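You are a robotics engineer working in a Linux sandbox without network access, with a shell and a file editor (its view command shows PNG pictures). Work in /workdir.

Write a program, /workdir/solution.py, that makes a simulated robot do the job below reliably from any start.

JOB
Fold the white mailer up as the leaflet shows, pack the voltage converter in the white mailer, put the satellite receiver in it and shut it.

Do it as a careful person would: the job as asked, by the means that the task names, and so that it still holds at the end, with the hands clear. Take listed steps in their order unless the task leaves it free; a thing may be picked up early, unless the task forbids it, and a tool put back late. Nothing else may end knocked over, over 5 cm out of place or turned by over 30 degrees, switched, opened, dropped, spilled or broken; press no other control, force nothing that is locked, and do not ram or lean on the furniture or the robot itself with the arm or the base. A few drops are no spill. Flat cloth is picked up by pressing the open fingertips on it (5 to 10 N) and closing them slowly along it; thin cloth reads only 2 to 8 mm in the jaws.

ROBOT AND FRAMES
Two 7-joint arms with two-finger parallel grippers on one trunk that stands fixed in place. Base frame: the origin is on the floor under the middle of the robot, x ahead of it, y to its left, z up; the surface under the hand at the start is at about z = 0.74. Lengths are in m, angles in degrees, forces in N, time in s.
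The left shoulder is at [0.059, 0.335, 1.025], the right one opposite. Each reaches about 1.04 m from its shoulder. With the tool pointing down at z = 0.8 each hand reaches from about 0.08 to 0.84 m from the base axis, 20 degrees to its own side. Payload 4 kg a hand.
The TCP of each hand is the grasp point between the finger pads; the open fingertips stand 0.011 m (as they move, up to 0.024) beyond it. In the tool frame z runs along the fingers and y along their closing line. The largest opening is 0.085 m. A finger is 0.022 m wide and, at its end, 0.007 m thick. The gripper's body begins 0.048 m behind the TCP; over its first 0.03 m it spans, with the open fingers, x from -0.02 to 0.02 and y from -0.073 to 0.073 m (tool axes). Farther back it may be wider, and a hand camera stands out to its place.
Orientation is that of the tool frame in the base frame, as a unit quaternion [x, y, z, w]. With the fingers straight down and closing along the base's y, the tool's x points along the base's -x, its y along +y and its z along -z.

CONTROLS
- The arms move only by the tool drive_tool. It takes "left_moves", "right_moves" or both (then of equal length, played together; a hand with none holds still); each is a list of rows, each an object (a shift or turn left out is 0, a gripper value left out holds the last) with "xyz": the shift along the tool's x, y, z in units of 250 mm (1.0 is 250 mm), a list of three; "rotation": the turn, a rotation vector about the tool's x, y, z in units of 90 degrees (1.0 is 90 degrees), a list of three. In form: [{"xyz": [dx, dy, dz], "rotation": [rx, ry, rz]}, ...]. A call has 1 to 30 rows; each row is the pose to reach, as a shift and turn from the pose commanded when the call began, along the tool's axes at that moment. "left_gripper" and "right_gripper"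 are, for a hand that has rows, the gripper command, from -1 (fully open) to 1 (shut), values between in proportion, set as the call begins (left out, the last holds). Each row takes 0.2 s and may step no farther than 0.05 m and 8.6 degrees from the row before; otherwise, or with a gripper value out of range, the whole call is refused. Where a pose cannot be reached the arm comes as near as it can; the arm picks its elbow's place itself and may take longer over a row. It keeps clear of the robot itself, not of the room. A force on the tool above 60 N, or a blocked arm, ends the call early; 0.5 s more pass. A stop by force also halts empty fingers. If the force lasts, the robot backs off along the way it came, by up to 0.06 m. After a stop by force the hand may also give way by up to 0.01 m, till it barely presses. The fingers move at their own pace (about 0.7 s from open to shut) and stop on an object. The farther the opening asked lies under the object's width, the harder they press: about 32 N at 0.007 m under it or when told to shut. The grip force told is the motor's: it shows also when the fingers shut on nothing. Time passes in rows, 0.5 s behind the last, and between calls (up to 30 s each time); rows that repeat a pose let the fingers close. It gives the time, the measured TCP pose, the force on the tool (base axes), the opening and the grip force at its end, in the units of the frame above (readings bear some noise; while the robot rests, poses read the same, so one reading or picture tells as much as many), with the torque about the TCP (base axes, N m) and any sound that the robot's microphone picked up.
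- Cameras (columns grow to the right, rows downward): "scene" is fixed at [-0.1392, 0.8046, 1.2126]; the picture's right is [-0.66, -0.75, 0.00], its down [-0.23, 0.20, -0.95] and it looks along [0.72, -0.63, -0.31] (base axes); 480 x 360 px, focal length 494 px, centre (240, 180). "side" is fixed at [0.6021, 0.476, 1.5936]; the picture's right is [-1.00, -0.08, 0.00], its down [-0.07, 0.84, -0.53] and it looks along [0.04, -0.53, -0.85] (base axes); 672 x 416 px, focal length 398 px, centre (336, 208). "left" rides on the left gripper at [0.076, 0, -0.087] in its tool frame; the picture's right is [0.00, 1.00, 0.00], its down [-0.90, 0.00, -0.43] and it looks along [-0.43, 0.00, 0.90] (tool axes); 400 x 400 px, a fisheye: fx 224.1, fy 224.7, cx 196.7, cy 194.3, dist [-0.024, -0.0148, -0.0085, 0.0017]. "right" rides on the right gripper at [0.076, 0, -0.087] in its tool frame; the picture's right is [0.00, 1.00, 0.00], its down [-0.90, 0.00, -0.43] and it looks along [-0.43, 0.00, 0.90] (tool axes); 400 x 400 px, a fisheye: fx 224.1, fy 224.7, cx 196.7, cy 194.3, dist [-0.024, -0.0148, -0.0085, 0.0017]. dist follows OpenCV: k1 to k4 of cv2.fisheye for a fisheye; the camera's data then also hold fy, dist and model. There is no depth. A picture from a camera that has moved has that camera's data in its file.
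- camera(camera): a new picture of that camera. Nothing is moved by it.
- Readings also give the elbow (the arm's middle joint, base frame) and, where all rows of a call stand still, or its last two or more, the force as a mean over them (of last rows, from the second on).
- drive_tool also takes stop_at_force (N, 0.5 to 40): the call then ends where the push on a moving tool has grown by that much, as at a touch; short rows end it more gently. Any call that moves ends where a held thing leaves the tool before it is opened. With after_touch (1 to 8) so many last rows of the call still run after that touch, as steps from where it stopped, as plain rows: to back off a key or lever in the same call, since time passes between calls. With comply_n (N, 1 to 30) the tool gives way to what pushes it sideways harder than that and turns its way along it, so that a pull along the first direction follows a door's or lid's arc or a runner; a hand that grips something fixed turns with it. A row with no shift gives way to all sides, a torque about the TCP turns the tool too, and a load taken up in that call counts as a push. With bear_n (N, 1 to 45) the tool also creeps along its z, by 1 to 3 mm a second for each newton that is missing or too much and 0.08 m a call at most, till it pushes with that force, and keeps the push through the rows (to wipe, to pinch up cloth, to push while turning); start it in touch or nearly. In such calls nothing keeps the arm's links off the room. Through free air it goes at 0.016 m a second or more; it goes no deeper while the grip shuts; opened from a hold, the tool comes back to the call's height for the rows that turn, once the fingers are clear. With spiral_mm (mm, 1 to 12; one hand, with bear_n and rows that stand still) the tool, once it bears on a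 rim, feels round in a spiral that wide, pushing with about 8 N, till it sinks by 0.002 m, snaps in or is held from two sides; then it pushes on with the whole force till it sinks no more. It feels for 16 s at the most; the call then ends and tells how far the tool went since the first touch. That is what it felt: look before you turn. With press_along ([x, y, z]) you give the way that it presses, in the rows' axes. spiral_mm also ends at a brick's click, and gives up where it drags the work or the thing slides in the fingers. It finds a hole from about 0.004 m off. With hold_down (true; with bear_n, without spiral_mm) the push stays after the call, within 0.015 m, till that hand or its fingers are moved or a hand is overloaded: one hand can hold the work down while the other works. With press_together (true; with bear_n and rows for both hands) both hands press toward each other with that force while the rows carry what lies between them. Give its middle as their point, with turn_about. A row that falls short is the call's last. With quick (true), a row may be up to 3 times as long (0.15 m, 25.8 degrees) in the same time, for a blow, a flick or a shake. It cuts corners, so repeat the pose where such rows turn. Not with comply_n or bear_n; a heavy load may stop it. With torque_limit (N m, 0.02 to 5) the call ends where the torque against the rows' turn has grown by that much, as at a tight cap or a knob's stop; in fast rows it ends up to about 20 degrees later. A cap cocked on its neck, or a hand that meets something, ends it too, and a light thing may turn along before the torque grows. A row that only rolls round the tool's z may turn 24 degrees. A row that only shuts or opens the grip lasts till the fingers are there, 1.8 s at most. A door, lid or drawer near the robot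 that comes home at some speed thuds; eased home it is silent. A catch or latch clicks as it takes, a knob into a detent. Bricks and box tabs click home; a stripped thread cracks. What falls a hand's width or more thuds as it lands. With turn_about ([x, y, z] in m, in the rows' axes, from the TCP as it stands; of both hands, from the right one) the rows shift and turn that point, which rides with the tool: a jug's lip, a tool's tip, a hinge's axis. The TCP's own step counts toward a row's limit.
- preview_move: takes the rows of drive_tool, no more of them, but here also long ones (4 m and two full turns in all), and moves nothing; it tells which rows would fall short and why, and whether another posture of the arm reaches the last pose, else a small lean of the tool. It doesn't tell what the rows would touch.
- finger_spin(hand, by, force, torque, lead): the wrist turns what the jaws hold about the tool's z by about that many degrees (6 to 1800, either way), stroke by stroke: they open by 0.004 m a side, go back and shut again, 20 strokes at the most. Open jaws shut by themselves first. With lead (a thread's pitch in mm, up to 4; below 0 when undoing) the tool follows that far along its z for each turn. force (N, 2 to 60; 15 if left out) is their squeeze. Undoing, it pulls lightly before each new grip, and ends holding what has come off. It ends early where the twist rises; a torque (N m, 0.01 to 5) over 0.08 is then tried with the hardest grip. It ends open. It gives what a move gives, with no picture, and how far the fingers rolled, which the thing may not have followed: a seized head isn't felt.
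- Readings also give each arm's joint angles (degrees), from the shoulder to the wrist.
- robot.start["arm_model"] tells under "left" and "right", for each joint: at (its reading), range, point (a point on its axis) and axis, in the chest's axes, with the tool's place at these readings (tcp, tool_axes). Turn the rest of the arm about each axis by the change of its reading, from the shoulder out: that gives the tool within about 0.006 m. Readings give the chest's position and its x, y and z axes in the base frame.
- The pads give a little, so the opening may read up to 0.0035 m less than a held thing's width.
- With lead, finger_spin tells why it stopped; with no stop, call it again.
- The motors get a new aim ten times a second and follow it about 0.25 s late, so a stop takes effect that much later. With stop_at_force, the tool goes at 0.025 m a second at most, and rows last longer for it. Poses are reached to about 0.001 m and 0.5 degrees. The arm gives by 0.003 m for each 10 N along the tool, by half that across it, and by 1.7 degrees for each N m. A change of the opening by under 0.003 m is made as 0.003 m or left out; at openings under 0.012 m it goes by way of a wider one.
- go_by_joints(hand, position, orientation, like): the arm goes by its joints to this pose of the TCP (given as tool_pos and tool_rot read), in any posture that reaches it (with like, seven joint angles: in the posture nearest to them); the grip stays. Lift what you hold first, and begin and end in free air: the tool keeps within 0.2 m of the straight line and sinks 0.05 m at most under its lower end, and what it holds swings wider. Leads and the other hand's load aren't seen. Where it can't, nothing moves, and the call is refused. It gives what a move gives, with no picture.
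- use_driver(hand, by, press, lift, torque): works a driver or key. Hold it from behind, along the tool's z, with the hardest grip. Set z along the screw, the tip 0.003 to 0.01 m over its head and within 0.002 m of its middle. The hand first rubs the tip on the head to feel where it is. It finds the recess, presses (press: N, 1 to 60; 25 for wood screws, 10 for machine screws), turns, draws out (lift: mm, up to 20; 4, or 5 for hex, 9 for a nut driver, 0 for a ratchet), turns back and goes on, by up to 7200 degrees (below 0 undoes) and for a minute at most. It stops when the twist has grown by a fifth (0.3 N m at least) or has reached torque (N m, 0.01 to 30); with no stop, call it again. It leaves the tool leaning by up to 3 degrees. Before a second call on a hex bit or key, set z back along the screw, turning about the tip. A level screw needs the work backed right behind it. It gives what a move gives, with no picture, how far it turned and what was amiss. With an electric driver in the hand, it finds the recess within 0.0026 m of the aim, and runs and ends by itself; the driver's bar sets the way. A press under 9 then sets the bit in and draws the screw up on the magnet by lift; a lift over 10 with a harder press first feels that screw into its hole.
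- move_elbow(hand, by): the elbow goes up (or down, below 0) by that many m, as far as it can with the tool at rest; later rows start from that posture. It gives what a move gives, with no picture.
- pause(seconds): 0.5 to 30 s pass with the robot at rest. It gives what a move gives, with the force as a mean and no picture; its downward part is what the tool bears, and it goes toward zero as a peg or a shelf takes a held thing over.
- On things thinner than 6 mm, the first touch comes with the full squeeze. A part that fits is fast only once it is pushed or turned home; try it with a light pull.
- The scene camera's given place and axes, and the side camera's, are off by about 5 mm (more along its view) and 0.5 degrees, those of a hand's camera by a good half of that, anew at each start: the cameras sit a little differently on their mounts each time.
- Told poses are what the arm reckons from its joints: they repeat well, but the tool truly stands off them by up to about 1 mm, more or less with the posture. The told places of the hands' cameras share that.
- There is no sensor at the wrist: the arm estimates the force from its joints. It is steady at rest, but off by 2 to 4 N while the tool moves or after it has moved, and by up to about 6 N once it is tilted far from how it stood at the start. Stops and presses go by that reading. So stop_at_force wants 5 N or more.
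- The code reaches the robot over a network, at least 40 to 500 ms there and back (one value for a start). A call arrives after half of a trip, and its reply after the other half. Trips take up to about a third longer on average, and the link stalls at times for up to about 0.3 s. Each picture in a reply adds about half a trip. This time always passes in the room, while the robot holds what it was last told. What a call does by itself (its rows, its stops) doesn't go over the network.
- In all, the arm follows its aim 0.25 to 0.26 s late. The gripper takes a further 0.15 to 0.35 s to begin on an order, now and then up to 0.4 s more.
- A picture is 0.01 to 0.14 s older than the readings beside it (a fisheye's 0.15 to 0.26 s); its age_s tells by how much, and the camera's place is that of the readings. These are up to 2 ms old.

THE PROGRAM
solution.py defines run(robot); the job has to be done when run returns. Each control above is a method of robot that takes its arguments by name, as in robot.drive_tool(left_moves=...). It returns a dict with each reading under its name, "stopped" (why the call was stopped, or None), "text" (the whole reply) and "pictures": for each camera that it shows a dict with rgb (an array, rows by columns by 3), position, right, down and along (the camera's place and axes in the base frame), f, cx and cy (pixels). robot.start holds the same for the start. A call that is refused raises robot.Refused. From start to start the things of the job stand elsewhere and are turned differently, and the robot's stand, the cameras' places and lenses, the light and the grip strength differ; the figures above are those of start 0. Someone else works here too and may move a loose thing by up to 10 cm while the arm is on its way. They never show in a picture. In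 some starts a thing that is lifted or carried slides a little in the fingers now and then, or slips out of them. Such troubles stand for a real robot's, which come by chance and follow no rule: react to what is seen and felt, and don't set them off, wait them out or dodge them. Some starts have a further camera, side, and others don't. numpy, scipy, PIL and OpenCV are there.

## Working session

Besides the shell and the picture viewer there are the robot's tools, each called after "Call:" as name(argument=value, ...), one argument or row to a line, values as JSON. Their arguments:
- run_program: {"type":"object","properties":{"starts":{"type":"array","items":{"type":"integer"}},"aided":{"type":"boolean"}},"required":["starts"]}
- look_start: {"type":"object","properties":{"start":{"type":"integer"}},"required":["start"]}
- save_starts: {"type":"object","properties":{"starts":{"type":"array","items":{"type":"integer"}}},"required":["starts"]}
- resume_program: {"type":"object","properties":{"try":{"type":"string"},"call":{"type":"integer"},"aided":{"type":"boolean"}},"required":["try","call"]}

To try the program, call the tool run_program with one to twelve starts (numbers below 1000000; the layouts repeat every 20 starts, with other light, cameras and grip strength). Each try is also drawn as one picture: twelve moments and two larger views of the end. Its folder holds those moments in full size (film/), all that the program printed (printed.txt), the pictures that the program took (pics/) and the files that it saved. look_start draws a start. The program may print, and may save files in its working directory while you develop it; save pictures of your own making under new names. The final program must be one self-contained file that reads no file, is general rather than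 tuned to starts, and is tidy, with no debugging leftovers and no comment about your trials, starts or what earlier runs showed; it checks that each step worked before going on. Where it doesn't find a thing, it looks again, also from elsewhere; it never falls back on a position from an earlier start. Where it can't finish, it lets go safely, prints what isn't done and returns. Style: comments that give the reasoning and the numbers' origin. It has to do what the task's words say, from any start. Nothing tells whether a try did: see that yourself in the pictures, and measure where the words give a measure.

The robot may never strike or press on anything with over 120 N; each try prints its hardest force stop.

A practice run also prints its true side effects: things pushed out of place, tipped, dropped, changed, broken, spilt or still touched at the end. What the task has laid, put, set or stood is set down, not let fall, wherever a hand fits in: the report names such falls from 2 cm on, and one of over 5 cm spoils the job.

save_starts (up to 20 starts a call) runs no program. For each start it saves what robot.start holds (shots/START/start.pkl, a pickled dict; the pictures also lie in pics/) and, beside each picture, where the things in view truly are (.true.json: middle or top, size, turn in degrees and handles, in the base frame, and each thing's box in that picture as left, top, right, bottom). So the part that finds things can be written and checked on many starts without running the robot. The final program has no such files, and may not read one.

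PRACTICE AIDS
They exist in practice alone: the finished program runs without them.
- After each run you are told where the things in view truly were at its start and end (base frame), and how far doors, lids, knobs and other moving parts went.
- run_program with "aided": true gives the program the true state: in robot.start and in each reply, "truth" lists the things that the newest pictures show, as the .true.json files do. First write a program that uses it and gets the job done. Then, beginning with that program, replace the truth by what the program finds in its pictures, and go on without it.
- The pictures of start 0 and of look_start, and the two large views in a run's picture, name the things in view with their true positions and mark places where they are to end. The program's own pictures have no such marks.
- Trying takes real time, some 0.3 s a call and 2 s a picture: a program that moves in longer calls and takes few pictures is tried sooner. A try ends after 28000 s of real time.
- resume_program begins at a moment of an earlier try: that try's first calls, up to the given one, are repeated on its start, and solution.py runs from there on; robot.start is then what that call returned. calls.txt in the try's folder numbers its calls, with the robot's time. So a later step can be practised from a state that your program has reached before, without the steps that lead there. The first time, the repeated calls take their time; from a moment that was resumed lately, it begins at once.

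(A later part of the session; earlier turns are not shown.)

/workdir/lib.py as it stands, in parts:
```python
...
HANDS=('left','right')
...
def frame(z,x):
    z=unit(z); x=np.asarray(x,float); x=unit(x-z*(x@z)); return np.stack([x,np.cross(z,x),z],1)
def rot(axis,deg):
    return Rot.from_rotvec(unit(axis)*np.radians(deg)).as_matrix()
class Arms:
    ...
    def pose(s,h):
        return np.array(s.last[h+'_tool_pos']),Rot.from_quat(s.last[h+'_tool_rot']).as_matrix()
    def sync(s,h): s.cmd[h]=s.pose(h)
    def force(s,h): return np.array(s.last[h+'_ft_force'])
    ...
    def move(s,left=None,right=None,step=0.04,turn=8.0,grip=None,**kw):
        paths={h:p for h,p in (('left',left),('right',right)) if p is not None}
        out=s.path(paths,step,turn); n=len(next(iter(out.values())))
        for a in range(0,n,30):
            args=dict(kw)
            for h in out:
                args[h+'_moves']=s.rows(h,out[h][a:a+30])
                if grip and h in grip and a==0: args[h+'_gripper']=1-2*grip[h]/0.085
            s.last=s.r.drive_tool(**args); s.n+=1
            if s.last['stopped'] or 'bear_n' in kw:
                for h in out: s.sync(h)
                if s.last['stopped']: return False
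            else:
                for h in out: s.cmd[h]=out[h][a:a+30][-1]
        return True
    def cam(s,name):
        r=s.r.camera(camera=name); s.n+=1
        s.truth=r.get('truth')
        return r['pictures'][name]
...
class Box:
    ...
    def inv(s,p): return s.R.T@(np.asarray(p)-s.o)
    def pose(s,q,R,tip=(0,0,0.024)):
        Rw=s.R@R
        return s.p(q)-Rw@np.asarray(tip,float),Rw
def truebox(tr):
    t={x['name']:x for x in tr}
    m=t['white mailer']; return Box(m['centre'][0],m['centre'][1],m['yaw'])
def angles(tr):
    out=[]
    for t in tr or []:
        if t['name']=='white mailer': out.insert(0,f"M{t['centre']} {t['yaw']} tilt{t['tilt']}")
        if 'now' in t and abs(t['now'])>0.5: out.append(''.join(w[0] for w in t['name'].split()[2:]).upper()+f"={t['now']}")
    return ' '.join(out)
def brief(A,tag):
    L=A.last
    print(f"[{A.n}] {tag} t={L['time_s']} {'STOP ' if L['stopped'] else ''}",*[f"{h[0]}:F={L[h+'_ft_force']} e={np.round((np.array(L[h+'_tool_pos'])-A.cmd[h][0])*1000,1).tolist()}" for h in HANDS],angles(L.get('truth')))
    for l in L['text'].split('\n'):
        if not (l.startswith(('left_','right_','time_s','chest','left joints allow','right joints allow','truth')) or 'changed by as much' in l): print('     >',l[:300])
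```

View /workdir/v/a.png

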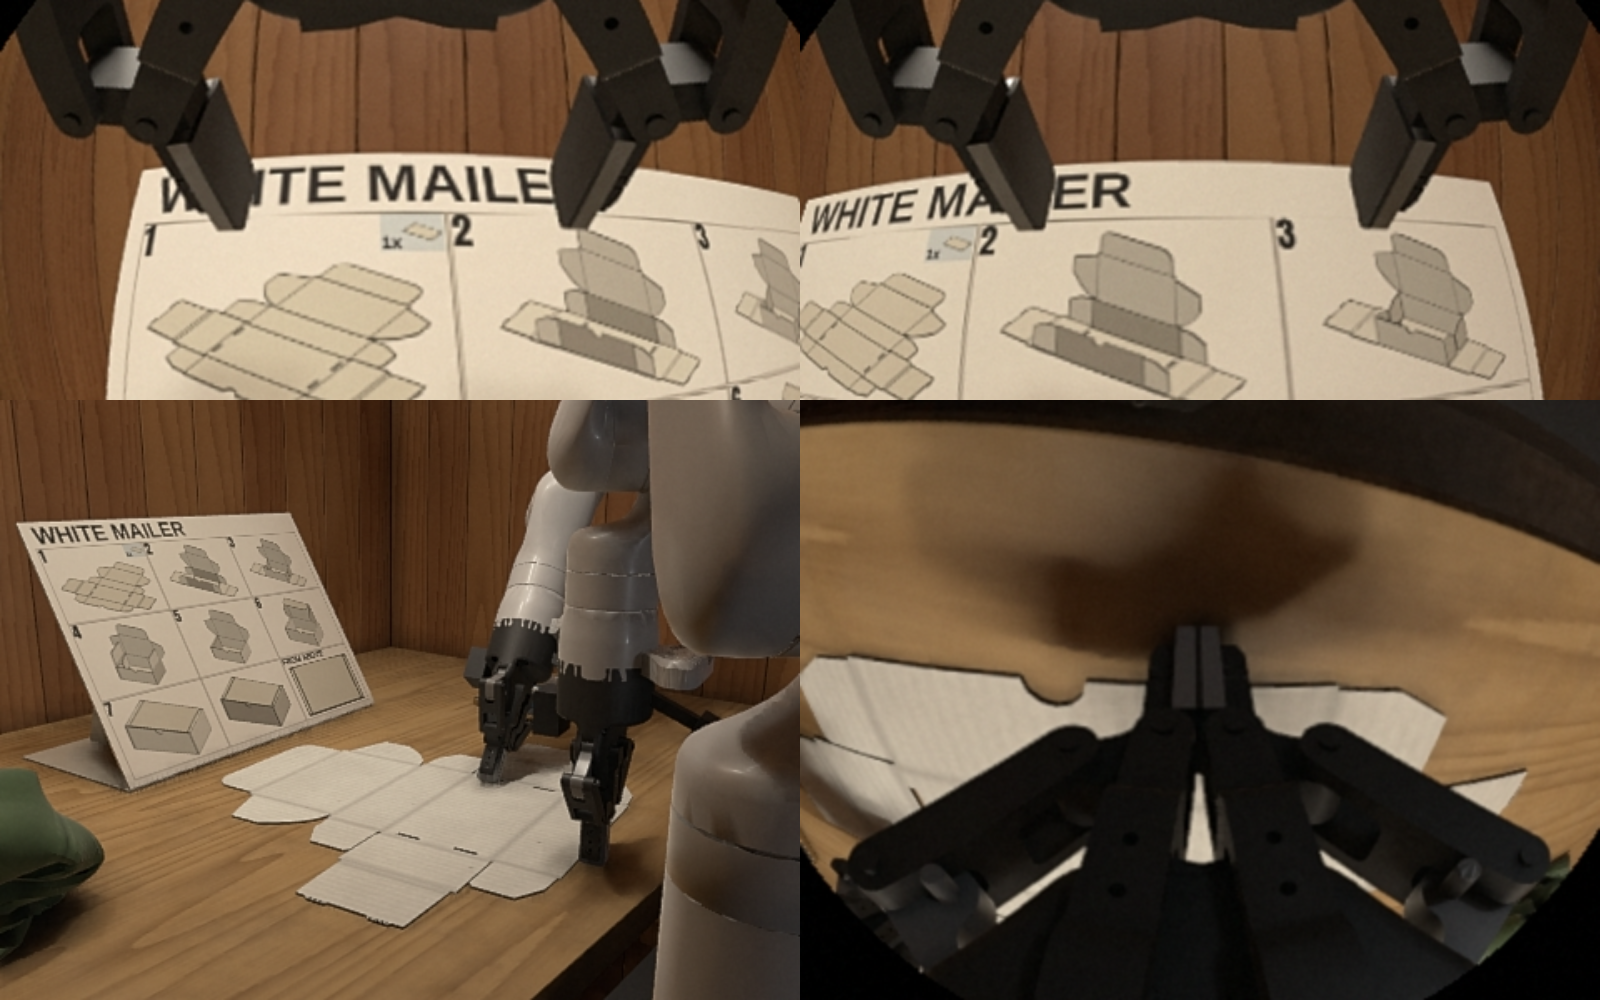

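```bash
cd /workdir; python3 - <<'E'
s=open('lib.py').read()
s=s.replace("""                for h in out: s.sync(h)
                if s.last['stopped']: return False""","""                for h in (HANDS if s.last['stopped'] else out): s.sync(h)
                if s.last['stopped']: return False""")
open('lib.py','w').write(s)
E
cat > exp.py <<'E'
def run(robot):
    A=Arms(robot); B=truebox(robot.start['truth'])
    Dn=frame([0,0,-1],[0,-1,0])
    H=rot([0,1,0],30)@Dn
    A.move(left=[B.pose([-0.03,-0.135,0.10],Dn)],right=[B.pose([0.06,0.02,0.08],H)],grip={'left':0,'right':0}); brief(A,'above')
    A.move(right=[B.pose([0.06,0.02,0.010],H)],left=[B.pose([-0.03,-0.135,0.01],Dn)])
    A.move(left=[B.pose([-0.03,-0.135,-0.005],Dn)],step=0.003,stop_at_force=5); brief(A,'touch l')
    z0=B.inv(A.pose('left')[0])[2]-0.024; print('z0',z0)
    R=A.cmd['right'][1]
    A.move(right=[A.cmd['right']]*8,bear_n=20,hold_down=True,press_along=(R.T@[0,0,-1]).tolist()); brief(A,'hold'); print(A.pose('right')[0])
    tip=(-0.011,0,0.024)
    A.move(left=[B.pose([-0.03,-0.120,z0+0.001],Dn,tip)]); brief(A,'skim')
    A.move(left=[B.pose([-0.03,-0.108,z0+0.001],Dn,tip)],step=0.002,stop_at_force=5); brief(A,'edge')
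    v0=B.inv(A.pose('left')[0])[1]+0.011; print('v0',v0)
    L=0.0605; hv=v0+L
    def at(a,r): return B.pose([-0.03,hv-r*np.cos(np.radians(a)),z0+0.001+r*np.sin(np.radians(a))],Dn,tip)
    for a in (0,2,5,10,20,30):
        A.move(left=[at(a,L-0.002-a*0.00003)],step=0.004); brief(A,f'lift {a}'); print(B.inv(A.pose('left')[0]))
    A.cam('scene')
    back=B.pose([-0.03,-0.125,0.002],Dn,tip)
    def push(a):
        # finger below the free edge
        if a<=90: return B.pose([-0.03,hv-(L*np.cos(np.radians(a))+0.0015*np.sin(np.radians(a))),0.025 if a<70 else 0.035],Dn,tip)
        r=0.045; t=np.radians(a)
        return B.pose([-0.03,hv-r*np.cos(t)-0.0015*np.sin(t),0.0015+r*np.sin(t)-0.0015*np.cos(t)],Dn,tip)
    A.move(left=[push(45)],step=0.004); brief(A,'45')
    A.move(left=[push(60)],step=0.004); brief(A,'60')
    A.move(left=[back],step=0.01); brief(A,'back'); A.cam('scene')
    for amax in (90,120):
        seq=[a for a in range(50,amax+1,10)]
        A.move(left=[push(a) for a in seq],step=0.01); brief(A,f'fold {amax}'); A.cam('scene'); print(angles(A.truth))
        A.move(left=[push(a) for a in seq[::-1]]+[back],step=0.01); brief(A,'back'); A.cam('scene'); print(angles(A.truth))
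        A.last=robot.pause(seconds=5); A.n+=1; brief(A,'pause')
    A.last=robot.pause(seconds=20); A.n+=1; brief(A,'pause')
E
cat lib.py exp.py > solution.py
```

```text
(no output)
```

Call:
run_program(
  starts=[6],
  aided=true,
)

```text
start 6: the program ran to its end; ended at 66 s after 28 calls; force stops 0; side effects: pm box is still touched; picture: runs/004_start6/film.png
truly, at the start (base frame, m): white mailer middle [0.382, 0.066, 0.741], turned -80.0 degrees; voltage converter middle [0.53, -0.381, 0.761], turned -14.0 degrees; white mailer inside top [0.386, 0.067, 0.743], turned -80.0 degrees; satellite receiver middle [0.554, -0.289, 0.761], turned -14.0 degrees; small work board middle [0.542, -0.335, 0.746], turned -14.0 degrees; white mailer front wall middle [0.299, 0.052, 0.741], turned to 0.0 degrees (shut 90.0, open 0.0); white mailer right outer wall middle [0.403, -0.056, 0.741], turned to -0.0 degrees (shut 90.0, open 0.0); white mailer back wall middle [0.465, 0.081, 0.741], turned to -0.0 degrees (shut 90.0, open 0.0); white mailer right front ear middle [0.32, -0.06, 0.741], turned to -0.0 degrees (shut 90.0, open 0.0); white mailer right back ear middle [0.483, -0.032, 0.741], turned to 0.0 degrees (shut 90.0, open 0.0); white mailer right wall top middle [0.409, -0.089, 0.741], turned to 0.0 degrees (shut 90.0, open 0.0); white mailer left outer wall middle [0.36, 0.188, 0.741], turned to -0.0 degrees (shut 90.0, open 0.0); white mailer left front ear middle [0.28, 0.164, 0.741], turned to -0.0 degrees (shut 90.0, open 0.0); white mailer right inner wall middle [0.415, -0.122, 0.741], turned to 0.0 degrees (shut 90.0, open 0.0); white mailer left back ear middle [0.444, 0.192, 0.741], turned to 0.0 degrees (shut 90.0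, open 0.0); white mailer lid middle [0.547, 0.095, 0.741], turned to -0.0 degrees (shut 90.0, open 0.0)
truly, at the end (base frame, m): white mailer middle [0.384, 0.067, 0.741], turned -81.0 degrees; voltage converter middle [0.53, -0.381, 0.761], turned -14.0 degrees; white mailer inside top [0.388, 0.068, 0.743], turned -81.0 degrees; satellite receiver middle [0.554, -0.289, 0.761], turned -14.0 degrees; white mailer right outer wall middle [0.404, -0.055, 0.742], turned to 0.0 degrees (shut 90.0, open 0.0); white mailer front wall middle [0.3, 0.053, 0.742], turned to 1.0 degrees (shut 90.0, open 0.0); white mailer right back ear middle [0.484, -0.031, 0.742], turned to 0.0 degrees (shut 90.0, open 0.0); white mailer right wall top middle [0.409, -0.089, 0.742], turned to -0.0 degrees (shut 90.0, open 0.0); white mailer back wall middle [0.467, 0.081, 0.741], turned to 0.0 degrees (shut 90.0, open 0.0); white mailer left front ear middle [0.283, 0.166, 0.742], turned to 0.0 degrees (shut 90.0, open 0.0); white mailer right front ear middle [0.32, -0.059, 0.742], turned to 0.0 degrees (shut 90.0, open 0.0); white mailer right inner wall middle [0.415, -0.121, 0.742], turned to -0.0 degrees (shut 90.0, open 0.0); white mailer right lid wing middle [0.566, -0.008, 0.742], turned to 0.0 degrees (shut 90.0, open 0.0); white mailer lid middle [0.549, 0.095, 0.741], turned to -0.0 degrees (shut 90.0, open 0.0); white mailer left outer wall middle [0.363, 0.19, 0.742], turned to -0.0 degrees (shut 90.0, open 0.0); white mailer left wall top middle [0.358, 0.223, 0.742], turned to 0.0 degrees (shut 90.0, open 0.0)
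truly, parts that move: white mailer front wall turns from 90 (shut) to 0 (open) degrees: 0 at the start, 0 to 1.7 on the way, 1 at the end; white mailer right outer wall turns from 90 (shut) to 0 (open) degrees: -0 at the start, -0 to -0 on the way, 0 at the end; white mailer back wall turns from 90 (shut) to 0 (open) degrees: -0 at the start, -0 to -0 on the way, 0 at the end; white mailer right front ear turns from 90 (shut) to 0 (open) degrees: -0 at the start, -0 to -0 on the way, 0 at the end; white mailer right back ear turns from 90 (shut) to 0 (open) degrees: 0 at the start, 0 to 0 on the way, 0 at the end; white mailer right wall top turns from 90 (shut) to 0 (open) degrees: 0 at the start, 0 to 0 on the way, -0 at the end; white mailer left outer wall turns from 90 (shut) to 0 (open) degrees: -0 at the start, -0 to -0 on the way, -0 at the end; white mailer left front ear turns from 90 (shut) to 0 (open) degrees: -0 at the start, -0 to -0 on the way, 0 at the end
0.383, 0.067, 0.741] -81.0 tilt0
[-0.0299 -0.1241  0.0252]
[8] lift 2 t=12.3  l:F=[-2.8, 0.7, -0.1] e=[-0.9, -0.4, -0.1] r:F=[-2.4, -1.7, 19.6] e=[0.0, 0.0, 0.0] M[0.383, 0.067, 0.741] -81.0 tilt0 FW=1.7
[-0.0298 -0.124   0.0271]
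[9] lift 5 t=13.1  l:F=[-1.0, -0.8, 1.2] e=[0.7, -0.7, 0.3] r:F=[-2.2, -1.5, 19.3] e=[0.1, 0.0, 0.0] M[0.383, 0.067, 0.741] -81.0 tilt0 FW=1.1
[-0.0292 -0.1222  0.0306]
[10] lift 10 t=14.1  l:F=[0.1, 1.1, 0.9] e=[0.3, -0.3, 0.7] r:F=[-2.4, -1.6, 19.6] e=[0.1, 0.0, 0.0] M[0.383, 0.067, 0.741] -81.0 tilt0 FW=1.1
[-0.0297 -0.1217  0.036 ]
[11] lift 20 t=15.3  l:F=[0.9, 1.4, 1.0] e=[0.7, -0.4, -0.2] r:F=[-2.5, -1.7, 19.5] e=[0.1, 0.1, 0.0] M[0.383, 0.067, 0.741] -81.0 tilt0 FW=1.0
[-0.0295 -0.1185  0.0448]
[12] lift 30 t=16.5  l:F=[0.7, -0.1, 1.3] e=[0.6, 0.0, -0.1] r:F=[-2.3, -1.7, 19.5] e=[0.1, 0.1, 0.0] M[0.383, 0.067, 0.741] -81.0 tilt0 FW=1.0
[-0.0299 -0.1139  0.0539]
[14] 45 t=17.6  l:F=[-0.7, 1.2, 1.6] e=[-0.0, -0.2, -0.3] r:F=[-2.4, -1.7, 19.6] e=[0.1, 0.1, 0.0] M[0.383, 0.067, 0.741] -81.0 tilt0 FW=1.0
[15] 60 t=18.9  l:F=[-0.9, 0.0, 1.9] e=[-0.2, -0.8, 0.2] r:F=[-2.2, -1.4, 19.5] e=[0.1, 0.1, 0.0] M[0.383, 0.067, 0.741] -81.0 tilt0 FW=1.0
[16] back t=20.5  l:F=[0.0, -1.5, 1.5] e=[0.5, -0.2, -0.7] r:F=[-2.2, -1.6, 19.7] e=[0.1, 0.1, 0.0] M[0.383, 0.067, 0.741] -81.0 tilt0 FW=1.0
[18] fold 90 t=23.3  l:F=[0.7, -1.0, 0.2] e=[1.1, -0.2, 0.2] r:F=[-2.0, -1.2, 19.2] e=[0.2, 0.1, 0.0] M[0.383, 0.067, 0.741] -81.0 tilt0 FW=1.0
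M[0.383, 0.067, 0.741] -81.0 tilt0 FW=1.0
[20] back t=26.4  l:F=[-0.1, 0.2, 1.1] e=[0.6, -0.3, -0.1] r:F=[-2.0, -1.5, 19.6] e=[0.2, 0.2, 0.0] M[0.383, 0.067, 0.741] -81.0 tilt0 FW=1.0
M[0.383, 0.067, 0.741] -81.0 tilt0 FW=1.0
[22] pause t=32.1  l:F=[0.0, 0.1, 1.2] e=[0.8, -0.4, 0.1] r:F=[-2.0, -1.5, 19.6] e=[0.2, 0.2, 0.0] M[0.383, 0.067, 0.741] -81.0 tilt0 FW=1.0
[23] fold 120 t=35.7  l:F=[1.4, 0.9, 1.6] e=[-0.2, -0.1, 0.1] r:F=[-2.1, -1.1, 19.1] e=[0.2, 0.2, 0.0] M[0.383, 0.067, 0.741] -81.0 tilt0 FW=1.0
M[0.383, 0.067, 0.741] -81.0 tilt0 FW=1.0
[25] back t=39.5  l:F=[-0.5, 0.2, 2.0] e=[0.4, 0.1, -0.2] r:F=[-1.8, -1.4, 19.4] e=[0.2, 0.3, 0.0] M[0.383, 0.067, 0.741] -81.0 tilt0 FW=1.0
M[0.383, 0.067, 0.741] -81.0 tilt0 FW=1.0
[27] pause t=45.2  l:F=[-0.6, -0.3, 1.9] e=[0.4, -0.4, -0.1] r:F=[-2.0, -1.2, 19.3] e=[0.3, 0.3, 0.0] M[0.383, 0.067, 0.741] -81.0 tilt0 FW=1.0
[28] pause t=65.8  l:F=[-0.2, -0.4, 1.9] e=[0.4, -0.4, -0.1] r:F=[-1.8, -1.0, 19.2] e=[0.4, 0.4, 0.0] M[0.384, 0.067, 0.741] -81.0 tilt0 FW=1.0
```

```bash
cd /workdir; head -14 runs/004_start6/printed.txt | cut -c1-250
```

```text
[1] above t=3.3  l:F=[-1.7, -0.5, 0.9] e=[0.2, -0.1, 0.0] r:F=[0.8, 2.1, -0.1] e=[0.1, -0.8, 0.0] M[0.382, 0.066, 0.741] -80.0 tilt0
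[3] touch l t=6.1 STOP  l:F=[0.2, 0.4, 1.2] e=[0.0, 0.0, 0.0] r:F=[0.9, 1.1, -0.3] e=[0.0, 0.0, 0.0] M[0.382, 0.066, 0.741] -80.0 tilt0
z0 0.00019999999999999532
[4] hold t=8.2  l:F=[0.1, 0.3, 0.8] e=[-0.3, 0.0, 0.0] r:F=[-3.4, -2.6, 20.2] e=[0.0, 0.0, 0.0] M[0.382, 0.066, 0.741] -80.0 tilt0
[ 0.4143 -0.0028  0.7648]
[5] skim t=9.0  l:F=[0.7, 0.5, -0.1] e=[-0.7, 0.1, 0.5] r:F=[-3.4, -2.6, 19.9] e=[0.0, 0.0, 0.0] M[0.382, 0.066, 0.741] -80.0 tilt0
[6] edge t=10.8 STOP  l:F=[-0.2, -0.1, 2.2] e=[0.0, 0.0, 0.0] r:F=[-2.7, -1.7, 19.7] e=[0.0, 0.0, 0.0] M[0.383, 0.067, 0.741] -81.0 tilt0
v0 -0.11415290270943436
[7] lift 0 t=11.6  l:F=[-3.8, 0.9, 2.1] e=[-0.9, -0.3, 0.0] r:F=[-2.5, -1.6, 19.6] e=[0.0, 0.0, 0.0] M[0.383, 0.067, 0.741] -81.0 tilt0
[-0.0299 -0.1241  0.0252]
[8] lift 2 t=12.3  l:F=[-2.8, 0.7, -0.1] e=[-0.9, -0.4, -0.1] r:F=[-2.4, -1.7, 19.6] e=[0.0, 0.0, 0.0] M[0.383, 0.067, 0.741] -81.0 tilt0 FW=1.7
[-0.0298 -0.124   0.0271]
[9] lift 5 t=13.1  l:F=[-1.0, -0.8, 1.2] e=[0.7, -0.7, 0.3] r:F=[-2.2, -1.5, 19.3] e=[0.1, 0.0, 0.0] M[0.383, 0.067, 0.741] -81.0 tilt0 FW=1.1
[-0.0292 -0.1222  0.0306]
```

```bash
cd /workdir; python3 - <<'E'
s=open('exp.py').read()
s=s.replace("bear_n=20","bear_n=30").replace("z0+0.001","z0+0.0004")
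a=s.index("    for a in (0,2,5,10,20,30):"); b=s.index("    A.cam('scene')\n    back")
s=s[:a]+"""    pa=[-1,0,0]
    A.move(left=[A.cmd['left']]*6,bear_n=12,press_along=pa); brief(A,'bear'); print(B.inv(A.pose('left')[0]))
    for dz in (0.002,0.003,0.005,0.01,0.01):
        p,R=A.cmd['left']
        A.move(left=[(p+[0,0,dz],R)],step=0.001,bear_n=12,press_along=pa); brief(A,f'lift {dz}'); print(B.inv(A.pose('left')[0]))
"""+s[b:]
open('exp.py','w').write(s)
E
cat lib.py exp.py > solution.py
```

```text
(no output)
```

Call:
run_program(
  starts=[6],
  aided=true,
)

```text
start 6: the program ran to its end; ended at 76 s after 28 calls; force stops 0; side effects: pm box is still touched; picture: runs/005_start6/film.png
truly, at the start (base frame, m): white mailer middle [0.382, 0.066, 0.741], turned -80.0 degrees; voltage converter middle [0.53, -0.381, 0.761], turned -14.0 degrees; white mailer inside top [0.386, 0.067, 0.743], turned -80.0 degrees; satellite receiver middle [0.554, -0.289, 0.761], turned -14.0 degrees; small work board middle [0.542, -0.335, 0.746], turned -14.0 degrees; white mailer front wall middle [0.299, 0.052, 0.741], turned to 0.0 degrees (shut 90.0, open 0.0); white mailer right outer wall middle [0.403, -0.056, 0.741], turned to -0.0 degrees (shut 90.0, open 0.0); white mailer back wall middle [0.465, 0.081, 0.741], turned to -0.0 degrees (shut 90.0, open 0.0); white mailer right front ear middle [0.32, -0.06, 0.741], turned to -0.0 degrees (shut 90.0, open 0.0); white mailer right back ear middle [0.483, -0.032, 0.741], turned to 0.0 degrees (shut 90.0, open 0.0); white mailer right wall top middle [0.409, -0.089, 0.741], turned to 0.0 degrees (shut 90.0, open 0.0); white mailer left outer wall middle [0.36, 0.188, 0.741], turned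 to -0.0 degrees (shut 90.0, open 0.0); white mailer left front ear middle [0.28, 0.164, 0.741], turned to -0.0 degrees (shut 90.0, open 0.0); white mailer right inner wall middle [0.415, -0.122, 0.741], turned to 0.0 degrees (shut 90.0, open 0.0); white mailer left back ear middle [0.444, 0.192, 0.741], turned to 0.0 degrees (shut 90.0, open 0.0); white mailer lid middle [0.547, 0.095, 0.741], turned to -0.0 degrees (shut 90.0, open 0.0)
truly, at the end (base frame, m): white mailer middle [0.391, 0.07, 0.741], turned -84.0 degrees; voltage converter middle [0.53, -0.381, 0.761], turned -14.0 degrees; white mailer inside top [0.395, 0.07, 0.743], turned -84.0 degrees; satellite receiver middle [0.554, -0.289, 0.761], turned -14.0 degrees; white mailer right outer wall middle [0.404, -0.053, 0.742], turned to 0.0 degrees (shut 90.0, open 0.0); white mailer front wall middle [0.307, 0.061, 0.742], turned to 1.1 degrees (shut 90.0, open 0.0); white mailer right back ear middle [0.485, -0.035, 0.742], turned to 0.0 degrees (shut 90.0, open 0.0); white mailer right wall top middle [0.407, -0.087, 0.742], turned to -0.0 degrees (shut 90.0, open 0.0); white mailer back wall middle [0.475, 0.079, 0.741], turned to 0.0 degrees (shut 90.0, open 0.0); white mailer right front ear middle [0.32, -0.051, 0.742], turned to 0.0 degrees (shut 90.0, open 0.0); white mailer left front ear middle [0.297, 0.175, 0.742], turned to 0.0 degrees (shut 90.0, open 0.0); white mailer right inner wall middle [0.41, -0.12, 0.742], turned to -0.0 degrees (shut 90.0, open 0.0); white mailer right lid wing middle [0.568, -0.017, 0.742], turned to 0.0 degrees (shut 90.0, open 0.0); white mailer lid middle [0.557, 0.087, 0.741], turned to -0.0 degrees (shut 90.0, open 0.0); white mailer left outer wall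 middle [0.378, 0.193, 0.742], turned to 0.0 degrees (shut 90.0, open 0.0); white mailer left back ear middle [0.462, 0.192, 0.742], turned to 0.0 degrees (shut 90.0, open 0.0)
truly, parts that move: white mailer front wall turns from 90 (shut) to 0 (open) degrees: 0 at the start, 0 to 1.1 on the way, 1.1 at the end; white mailer right outer wall turns from 90 (shut) to 0 (open) degrees: -0 at the start, -0 to -0 on the way, 0 at the end; white mailer back wall turns from 90 (shut) to 0 (open) degrees: -0 at the start, -0 to -0 on the way, 0 at the end; white mailer right front ear turns from 90 (shut) to 0 (open) degrees: -0 at the start, -0 to -0 on the way, 0 at the end; white mailer right back ear turns from 90 (shut) to 0 (open) degrees: 0 at the start, 0 to 0 on the way, 0 at the end; white mailer right wall top turns from 90 (shut) to 0 (open) degrees: 0 at the start, 0 to 0 on the way, -0 at the end; white mailer left outer wall turns from 90 (shut) to 0 (open) degrees: -0 at the start, -0 to -0 on the way, 0 at the end; white mailer left front ear turns from 90 (shut) to 0 (open) degrees: -0 at the start, -0 to -0 on the way, 0 at the end
 r:F=[-1.3, -2.1, 28.0] e=[1.8, 1.0, 0.0] M[0.387, 0.068, 0.741] -82.0 tilt0
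[-0.0328 -0.1188  0.0247]
[8] lift 0.002 t=13.0  l:F=[-8.4, 0.9, 1.4] e=[0.0, 0.0, 0.0] r:F=[-0.2, -1.5, 28.0] e=[2.7, 1.2, 0.1] M[0.389, 0.069, 0.741] -83.0 tilt0
[-0.0331 -0.1168  0.0257]
[9] lift 0.003 t=14.1  l:F=[-1.7, 0.2, 0.4] e=[0.0, 0.0, 0.0] r:F=[1.2, -2.5, 29.3] e=[3.4, 1.5, 0.0] M[0.391, 0.07, 0.741] -84.0 tilt0 FW=1.1
[-0.0298 -0.1089  0.0301]
[10] lift 0.005 t=15.7  l:F=[-0.6, 1.6, 1.5] e=[0.0, 0.0, 0.0] r:F=[1.0, -2.4, 29.8] e=[3.4, 1.5, 0.0] M[0.391, 0.07, 0.741] -84.0 tilt0 FW=1.1
[-0.0301 -0.0883  0.035 ]
[11] lift 0.01 t=18.3  l:F=[-0.1, -0.5, 0.6] e=[0.0, 0.0, 0.0] r:F=[1.0, -2.5, 29.9] e=[3.4, 1.5, 0.0] M[0.391, 0.07, 0.741] -84.0 tilt0 FW=1.1
[-0.0305 -0.0395  0.0449]
[12] lift 0.01 t=20.9  l:F=[0.8, 0.3, 1.4] e=[0.0, 0.0, 0.0] r:F=[1.2, -2.5, 29.8] e=[3.4, 1.5, 0.0] M[0.391, 0.07, 0.741] -84.0 tilt0 FW=1.1
[-0.031   0.0057  0.0544]
[14] 45 t=27.3  l:F=[-0.5, 0.1, 1.3] e=[0.3, 0.4, 0.0] r:F=[1.2, -2.6, 29.8] e=[3.4, 1.6, 0.0] M[0.391, 0.07, 0.741] -84.0 tilt0 FW=1.1
[15] 60 t=28.7  l:F=[-0.4, 0.4, 1.0] e=[0.4, 0.2, 0.1] r:F=[1.1, -2.4, 30.1] e=[3.4, 1.6, 0.0] M[0.391, 0.07, 0.741] -84.0 tilt0 FW=1.1
[16] back t=30.2  l:F=[0.4, -0.4, 0.5] e=[0.0, 0.6, -0.2] r:F=[1.3, -2.5, 30.0] e=[3.4, 1.6, 0.0] M[0.391, 0.07, 0.741] -84.0 tilt0 FW=1.1
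[18] fold 90 t=33.1  l:F=[0.8, -0.6, 0.7] e=[0.0, 0.5, -0.1] r:F=[1.1, -2.6, 30.0] e=[3.4, 1.7, 0.0] M[0.391, 0.07, 0.741] -84.0 tilt0 FW=1.1
M[0.391, 0.07, 0.741] -84.0 tilt0 FW=1.1
[20] back t=36.2  l:F=[0.4, 0.1, 1.2] e=[-0.5, 0.9, 0.2] r:F=[1.3, -2.4, 29.7] e=[3.4, 1.7, 0.0] M[0.391, 0.07, 0.741] -84.0 tilt0 FW=1.1
M[0.391, 0.07, 0.741] -84.0 tilt0 FW=1.1
[22] pause t=41.8  l:F=[0.5, 0.1, 1.2] e=[-0.3, 0.8, 0.5] r:F=[1.2, -2.2, 29.9] e=[3.4, 1.7, 0.0] M[0.391, 0.07, 0.741] -84.0 tilt0 FW=1.1
[23] fold 120 t=45.4  l:F=[1.3, 0.6, 0.5] e=[-0.2, 1.0, -0.0] r:F=[1.3, -2.2, 29.7] e=[3.4, 1.8, 0.0] M[0.391, 0.07, 0.741] -84.0 tilt0 FW=1.1
M[0.391, 0.07, 0.741] -84.0 tilt0 FW=1.1
[25] back t=49.5  l:F=[-0.3, 1.4, 1.4] e=[0.3, 0.5, -0.5] r:F=[1.3, -2.1, 29.8] e=[3.4, 1.8, 0.0] M[0.391, 0.07, 0.741] -84.0 tilt0 FW=1.1
M[0.391, 0.07, 0.741] -84.0 tilt0 FW=1.1
[27] pause t=55.2  l:F=[-0.1, 1.5, 1.2] e=[0.1, 0.5, -0.3] r:F=[1.1, -2.0, 29.7] e=[3.4, 1.8, 0.0] M[0.391, 0.07, 0.741] -84.0 tilt0 FW=1.1
[28] pause t=75.8  l:F=[-0.3, 1.4, 1.3] e=[0.1, 0.5, -0.3] r:F=[1.2, -1.9, 29.7] e=[3.4, 2.0, 0.0] M[0.391, 0.07, 0.741] -84.0 tilt0 FW=1.1
```

```bash
cd /workdir; cat >> lib.py <<'E'
import builtins
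_log=open('log.txt','w')
def print(*a,**k):
    builtins.print(*a,file=_log,flush=True)
def ang(A,name):
    for t in A.last.get('truth') or []:
        if t['name']=='white mailer '+name: return t['now']
def one(A,B,h,tag,tip=(0,0,0.024)):
    p,R=A.pose(h)
    print(f"[{A.n}] {tag} {'STOP ' if A.last['stopped'] else ''}tip={np.round(B.inv(p+R@np.array(tip))*1000,1).tolist()} F={np.round(B.R.T@A.force(h),1).tolist()}",angles(A.last.get('truth')))
E
cat > exp.py <<'E'
def run(robot):
    A=Arms(robot); B=truebox(robot.start['truth'])
    Dn=frame([0,0,-1],[0,-1,0])
    u=0.04
    H=frame([-0.2,-0.2,-1],[1,0,0]) if 0 else rot([0,1,0],15)@rot([1,0,0],-15)@Dn
    A.move(left=[B.pose([u,-0.135,0.10],Dn)],right=[B.pose([u,0.085,0.08],H)],grip={'left':0,'right':0}); brief(A,'above')
    A.move(right=[B.pose([u,0.085,0.010],H)],left=[B.pose([u,-0.135,0.01],Dn)]); brief(A,'down')
    R=A.cmd['right'][1]
    A.move(right=[A.cmd['right']]*10,bear_n=30,hold_down=True,press_along=(R.T@[0,0,-1]).tolist()); brief(A,'hold')
    def trial(tag,R,tip,push,rise,n,g=0):
        print('---',tag)
        b=truebox(A.last['truth']); ev=B.inv(b.p([u,-0.1145,0]))[1]
        A.move(left=[B.pose([u,ev-0.01,0.012],R,tip)],grip={'left':g})
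        A.move(left=[B.pose([u,ev-0.01,-0.005],R,tip)],step=0.003,stop_at_force=5); one(A,B,'left','touch',tip)
        p,Rr=A.pose('left'); z=B.inv(p+Rr@np.array(tip))[2]
        A.move(left=[B.pose([u,ev-0.003,z+0.0003],R,tip)])
        A.move(left=[B.pose([u,ev+push,z+0.0003],R,tip)],step=0.002); one(A,B,'left','push',tip)
        for k in range(1,n+1):
            d=rise*k; L=0.0605
            A.move(left=[B.pose([u,ev+push+L-np.sqrt(L*L-d*d),z+0.0003+d],R,tip)]); one(A,B,'left',f'rise {d:.3f}',tip)
        A.move(left=[B.pose([u,ev-0.01,0.012],R,tip)]); one(A,B,'left','off',tip)
        return ang(A,'front wall')>8
    tip=(-0.011,0,0.024)
    if trial('side slow',Dn,tip,0.005,0.001,6): return
    if trial('side fast',Dn,tip,0.005,0.015,1): return
    if trial('side lean back 4',rot([1,0,0],4)@Dn,tip,0.005,0.003,4): return
    Y=frame([0,0,-1],[-1,0,0]) # y axis = ?
    Y=frame([0,0,-1],[1,0,0]); s=np.sign(Y[1,1])
    if trial('back face',rot([1,0,0],8)@Y,(0,s*0.008,0.024),0.005,0.003,4): return
E
cat lib.py exp.py > solution.py
```

```text
(no output)
```

Call:
run_program(
  starts=[6],
  aided=true,
)

```text
start 6: the program ran to its end; ended at 42 s after 38 calls; force stops 0; side effects: pm box back is still touched; picture: runs/006_start6/film.png
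truly, at the start (base frame, m): white mailer middle [0.382, 0.066, 0.741], turned -80.0 degrees; voltage converter middle [0.53, -0.381, 0.761], turned -14.0 degrees; white mailer inside top [0.386, 0.067, 0.743], turned -80.0 degrees; satellite receiver middle [0.554, -0.289, 0.761], turned -14.0 degrees; small work board middle [0.542, -0.335, 0.746], turned -14.0 degrees; white mailer front wall middle [0.299, 0.052, 0.741], turned to 0.0 degrees (shut 90.0, open 0.0); white mailer right outer wall middle [0.403, -0.056, 0.741], turned to -0.0 degrees (shut 90.0, open 0.0); white mailer back wall middle [0.465, 0.081, 0.741], turned to -0.0 degrees (shut 90.0, open 0.0); white mailer right front ear middle [0.32, -0.06, 0.741], turned to -0.0 degrees (shut 90.0, open 0.0); white mailer right back ear middle [0.483, -0.032, 0.741], turned to 0.0 degrees (shut 90.0, open 0.0); white mailer right wall top middle [0.409, -0.089, 0.741], turned to 0.0 degrees (shut 90.0, open 0.0); white mailer left outer wall middle [0.36, 0.188, 0.741], turned to -0.0 degrees (shut 90.0, open 0.0); white mailer left front ear middle [0.28, 0.164, 0.741], turned to -0.0 degrees (shut 90.0, open 0.0); white mailer right inner wall middle [0.415, -0.122, 0.741], turned to 0.0 degrees (shut 90.0, open 0.0); white mailer left back ear middle [0.444, 0.192, 0.741], turned to 0.0 degrees (shut 90.0, open 0.0); white mailer lid middle [0.547, 0.095, 0.741], turned to -0.0 degrees (shut 90.0, open 0.0)
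truly, at the end (base frame, m): white mailer middle [0.386, 0.069, 0.742], turned -80.0 degrees; voltage converter middle [0.53, -0.381, 0.761], turned -14.0 degrees; white mailer inside top [0.39, 0.069, 0.743], turned -80.0 degrees; satellite receiver middle [0.554, -0.289, 0.761], turned -14.0 degrees; white mailer back wall middle [0.469, 0.083, 0.741], turned to -0.0 degrees (shut 90.0, open 0.0); white mailer right back ear middle [0.487, -0.029, 0.742], turned to 0.2 degrees (shut 90.0, open 0.0); white mailer front wall middle [0.303, 0.054, 0.742], turned to 1.2 degrees (shut 90.0, open 0.0); white mailer lid middle [0.551, 0.097, 0.741], turned to 0.0 degrees (shut 90.0, open 0.0); white mailer right front ear middle [0.323, -0.057, 0.742], turned to 0.0 degrees (shut 90.0, open 0.0); white mailer right lid wing middle [0.569, -0.006, 0.742], turned to 0.1 degrees (shut 90.0, open 0.0); white mailer right outer wall middle [0.407, -0.053, 0.742], turned to 0.6 degrees (shut 90.0, open 0.0); white mailer right wall top middle [0.413, -0.087, 0.742], turned to -0.0 degrees (shut 90.0, open 0.0); white mailer left back ear middle [0.448, 0.195, 0.742], turned to 0.0 degrees (shut 90.0, open 0.0); white mailer tuck flap middle [0.629, 0.111, 0.742], turned to -0.0 degrees (shut 90.0, open 0.0); white mailer left front ear middle [0.285, 0.167, 0.742], turned to -0.0 degrees (shut 90.0, open 0.0); white mailer left lid wing middle [0.534, 0.2, 0.742], turned to 0.1 degrees (shut 90.0, open 0.0)
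truly, parts that move: white mailer front wall turns from 90 (shut) to 0 (open) degrees: 0 at the start, 0 to 1.7 on the way, 1.2 at the end; white mailer right outer wall turns from 90 (shut) to 0 (open) degrees: -0 at the start, -0 to 0.7 on the way, 0.6 at the end; white mailer back wall turns from 90 (shut) to 0 (open) degrees: -0 at the start, -0 to 4.2 on the way, -0 at the end; white mailer right front ear turns from 90 (shut) to 0 (open) degrees: -0 at the start, -0 to -0 on the way, 0 at the end; white mailer right back ear turns from 90 (shut) to 0 (open) degrees: 0 at the start, 0 to 0.2 on the way, 0.2 at the end; white mailer right wall top turns from 90 (shut) to 0 (open) degrees: 0 at the start, 0 to 0 on the way, -0 at the end; white mailer left outer wall turns from 90 (shut) to 0 (open) degrees: -0 at the start, -0 to -0 on the way, -0 at the end; white mailer left front ear turns from 90 (shut) to 0 (open) degrees: -0 at the start, -0 to -0 on the way, -0 at the end
```

```bash
cd /workdir; d=$(ls -d runs/* | tail -1); ls $d; cat $(find $d -name log.txt) | cut -c1-220
```

```text
calls.txt
film
film.png
log.txt
pics
printed.txt
solution.py
[1] above t=2.6  l:F=[-0.5, 0.8, -0.4] e=[0.6, -0.1, -0.4] r:F=[0.3, -0.5, 0.3] e=[0.1, -0.2, -0.3] M[0.382, 0.066, 0.741] -80.0 tilt0
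[2] down t=3.9  l:F=[0.3, 0.8, 1.7] e=[0.4, 0.5, -0.4] r:F=[-0.8, 0.1, -1.1] e=[-0.2, -0.0, 0.1] M[0.382, 0.066, 0.741] -80.0 tilt0
[3] hold t=6.5  l:F=[0.3, 0.6, 1.7] e=[0.2, 0.2, 0.1] r:F=[-5.4, -7.4, 29.4] e=[0.0, 0.0, 0.0] M[0.382, 0.066, 0.742] -80.0 tilt0
--- side slow
[5] touch STOP tip=[40.0, -125.0, 0.5] F=[-0.6, 0.2, 1.2] M[0.382, 0.066, 0.742] -80.0 tilt0
[7] push tip=[39.7, -113.5, 0.5] F=[-0.5, -7.5, 2.6] M[0.383, 0.067, 0.742] -80.0 tilt0
[8] rise 0.001 tip=[39.7, -113.3, 0.8] F=[0.0, -7.3, 1.3] M[0.383, 0.067, 0.742] -80.0 tilt0
[9] rise 0.002 tip=[39.7, -113.0, 1.0] F=[-0.1, -7.2, 1.3] M[0.383, 0.067, 0.742] -80.0 tilt0
[10] rise 0.003 tip=[39.5, -113.0, 3.0] F=[0.7, -5.6, 0.6] M[0.384, 0.067, 0.742] -80.0 tilt1 BW=0.8
[11] rise 0.004 tip=[39.5, -112.9, 3.4] F=[-0.8, -5.9, 0.8] M[0.384, 0.067, 0.742] -80.0 tilt1 BW=0.9
[12] rise 0.005 tip=[39.4, -112.8, 5.2] F=[-1.1, -6.2, 0.5] M[0.384, 0.067, 0.743] -80.0 tilt1 BW=1.5
[13] rise 0.006 tip=[39.4, -112.7, 5.7] F=[-1.8, -6.2, 0.7] M[0.384, 0.067, 0.743] -80.0 tilt2 BW=1.6
[14] off tip=[40.2, -123.8, 12.2] F=[-0.1, 1.0, 0.1] M[0.384, 0.067, 0.742] -80.0 tilt0
--- side fast
[16] touch STOP tip=[40.0, -122.9, 0.3] F=[-0.6, 0.1, 2.1] M[0.384, 0.067, 0.742] -80.0 tilt0
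[18] push tip=[39.4, -111.7, 0.3] F=[-0.3, -9.3, 1.8] M[0.385, 0.068, 0.742] -80.0 tilt0
[19] rise 0.015 tip=[38.8, -110.1, 14.6] F=[-0.3, -9.7, 1.4] M[0.386, 0.069, 0.746] -80.0 tilt4 BW=4.2 FW=1.5 ROW=0.7
[20] off tip=[39.8, -120.7, 12.6] F=[-0.3, -0.8, 0.4] M[0.386, 0.068, 0.742] -80.0 tilt0 FW=1.2 ROW=0.7
--- side lean back 4
[22] touch STOP tip=[39.9, -119.2, 2.0] F=[-0.3, 1.0, 1.4] M[0.386, 0.068, 0.742] -80.0 tilt0 FW=1.2 ROW=0.7
[24] push tip=[40.7, -110.8, 1.8] F=[-0.7, -8.8, 1.5] M[0.386, 0.069, 0.742] -80.0 tilt0 FW=0.7 ROW=0.7
[25] rise 0.003 tip=[40.6, -110.8, 4.5] F=[-0.2, -9.6, 0.6] M[0.386, 0.069, 0.742] -80.0 tilt1 BW=0.9 FW=0.7 ROW=0.7
[26] rise 0.006 tip=[40.6, -110.6, 6.9] F=[-0.9, -8.8, 1.1] M[0.386, 0.069, 0.743] -80.0 tilt2 BW=1.7 FW=0.7 ROW=0.7
[27] rise 0.009 tip=[40.5, -110.3, 9.9] F=[0.8, -10.6, 2.0] M[0.386, 0.069, 0.744] -80.0 tilt3 BW=2.7 FW=0.7 ROW=0.7
[28] rise 0.012 tip=[40.4, -109.9, 13.5] F=[1.1, -10.1, 1.1] M[0.386, 0.069, 0.745] -80.0 tilt4 BW=3.7 FW=1.4 ROW=0.7
[29] off tip=[39.9, -119.9, 12.1] F=[0.2, 1.7, 1.2] M[0.386, 0.069, 0.742] -80.0 tilt0 FW=1.2 ROW=0.6
--- back face
[31] touch STOP tip=[40.0, -120.2, 2.2] F=[-0.6, 1.1, 1.1] M[0.386, 0.069, 0.742] -80.0 tilt0 FW=1.2 ROW=0.6
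[33] push tip=[40.8, -108.0, 2.0] F=[-0.8, -5.5, 2.1] M[0.386, 0.069, 0.742] -80.0 tilt0 FW=0.6 ROW=0.6
[34] rise 0.003 tip=[40.8, -108.0, 4.9] F=[1.4, -4.9, 1.4] M[0.386, 0.069, 0.742] -80.0 tilt1 BW=1.0 FW=0.6 ROW=0.6
[35] rise 0.006 tip=[40.7, -107.9, 8.4] F=[-0.5, -5.0, 1.0] M[0.386, 0.069, 0.744] -80.0 tilt2 BW=2.2 FW=0.6 ROW=0.6
[36] rise 0.009 tip=[40.6, -107.5, 10.7] F=[-0.5, -5.4, 0.5] M[0.386, 0.069, 0.744] -80.0 tilt3 BW=2.8 FW=1.1 ROW=0.6
[37] rise 0.012 tip=[40.6, -107.4, 14.1] F=[-0.4, -6.7, 1.6] M[0.386, 0.069, 0.745] -80.0 tilt4 BW=3.7 FW=1.7 ROW=0.7
[38] off tip=[39.9, -120.0, 11.6] F=[-2.2, -0.8, 1.1] M[0.386, 0.069, 0.742] -80.0 tilt0 FW=1.2 ROW=0.6
```

```bash
cd /workdir; cat > exp.py <<'E'
def run(robot):
    A=Arms(robot); B=truebox(robot.start['truth'])
    Dn=frame([0,0,-1],[0,-1,0])
    u=0.04
    H=rot([0,1,0],10)@rot([1,0,0],-15)@Dn
    A.move(left=[B.pose([u,-0.135,0.10],Dn)],right=[B.pose([u,0.0,0.08],H)],grip={'left':0,'right':0}); brief(A,'above')
    A.move(right=[B.pose([u,0.0,0.010],H)],left=[B.pose([u,-0.135,0.01],Dn)]); brief(A,'down')
    R=A.cmd['right'][1]
    A.move(right=[A.cmd['right']]*10,bear_n=30,hold_down=True,press_along=(R.T@[0,0,-1]).tolist()); brief(A,'hold')
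    L=0.0605
    def trial(tag,R,tip,push,rise,n,g=0):
        print('---',tag)
        b=truebox(A.last['truth']); ev=B.inv(b.p([u,-0.1145,0]))[1]
        A.move(left=[B.pose([u,ev-0.01,0.012],R,tip)],grip={'left':g})
        A.move(left=[B.pose([u,ev-0.01,-0.005],R,tip)],step=0.003,stop_at_force=5); one(A,B,'left','touch',tip)
        p,Rr=A.pose('left'); z=B.inv(p+Rr@np.array(tip))[2]
        A.move(left=[B.pose([u,ev-0.003,z+0.0003],R,tip)])
        A.move(left=[B.pose([u,ev+push,z+0.0003],R,tip)],step=0.002); one(A,B,'left','push',tip)
        for k in range(1,n+1):
            d=rise*k
            A.move(left=[B.pose([u,ev+push+L-np.sqrt(L*L-d*d),z+0.0003+d],R,tip)]); one(A,B,'left',f'rise {d:.3f}',tip)
        ok=ang(A,'front wall')>8
        A.move(left=[B.pose([u,ev-0.01,0.012],R,tip)]); one(A,B,'left','off',tip)
        return ok
    tip=(-0.011,0,0.024)
    ok=trial('side slow',Dn,tip,0.005,0.003,10) or trial('side fast',Dn,tip,0.006,0.015,2)
    if not ok: return
    b=truebox(A.last['truth']); hv=B.inv(b.p([u,-0.054,0]))[1]
    back=B.pose([u,-0.125,0.004],Dn,tip)
    def push(a):
        if a<=90: return B.pose([u,hv-(L*np.cos(np.radians(a))+0.0015*np.sin(np.radians(a))),0.015 if a<70 else 0.035],Dn,tip)
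    A.move(left=[back])
    for a in (30,45,60,75,90):
        A.move(left=[push(a)],step=0.004); one(A,B,'left',f'fold {a}',tip)
        A.move(left=[back],step=0.01); one(A,B,'left','back',tip)
    A.cam('scene')
    A.last=robot.pause(seconds=5); A.n+=1; brief(A,'pause')
    A.last=robot.pause(seconds=20); A.n+=1; brief(A,'pause')
E
cat lib.py exp.py > solution.py
cat > last.sh <<'E'
d=$(ls -d /workdir/runs/* | tail -${1:-1} | head -1); echo $d; cat $d/log.txt | cut -c1-${2:-220}; tail -5 $d/printed.txt | cut -c1-300
E
chmod +x last.sh
```

```text
(no output)
```

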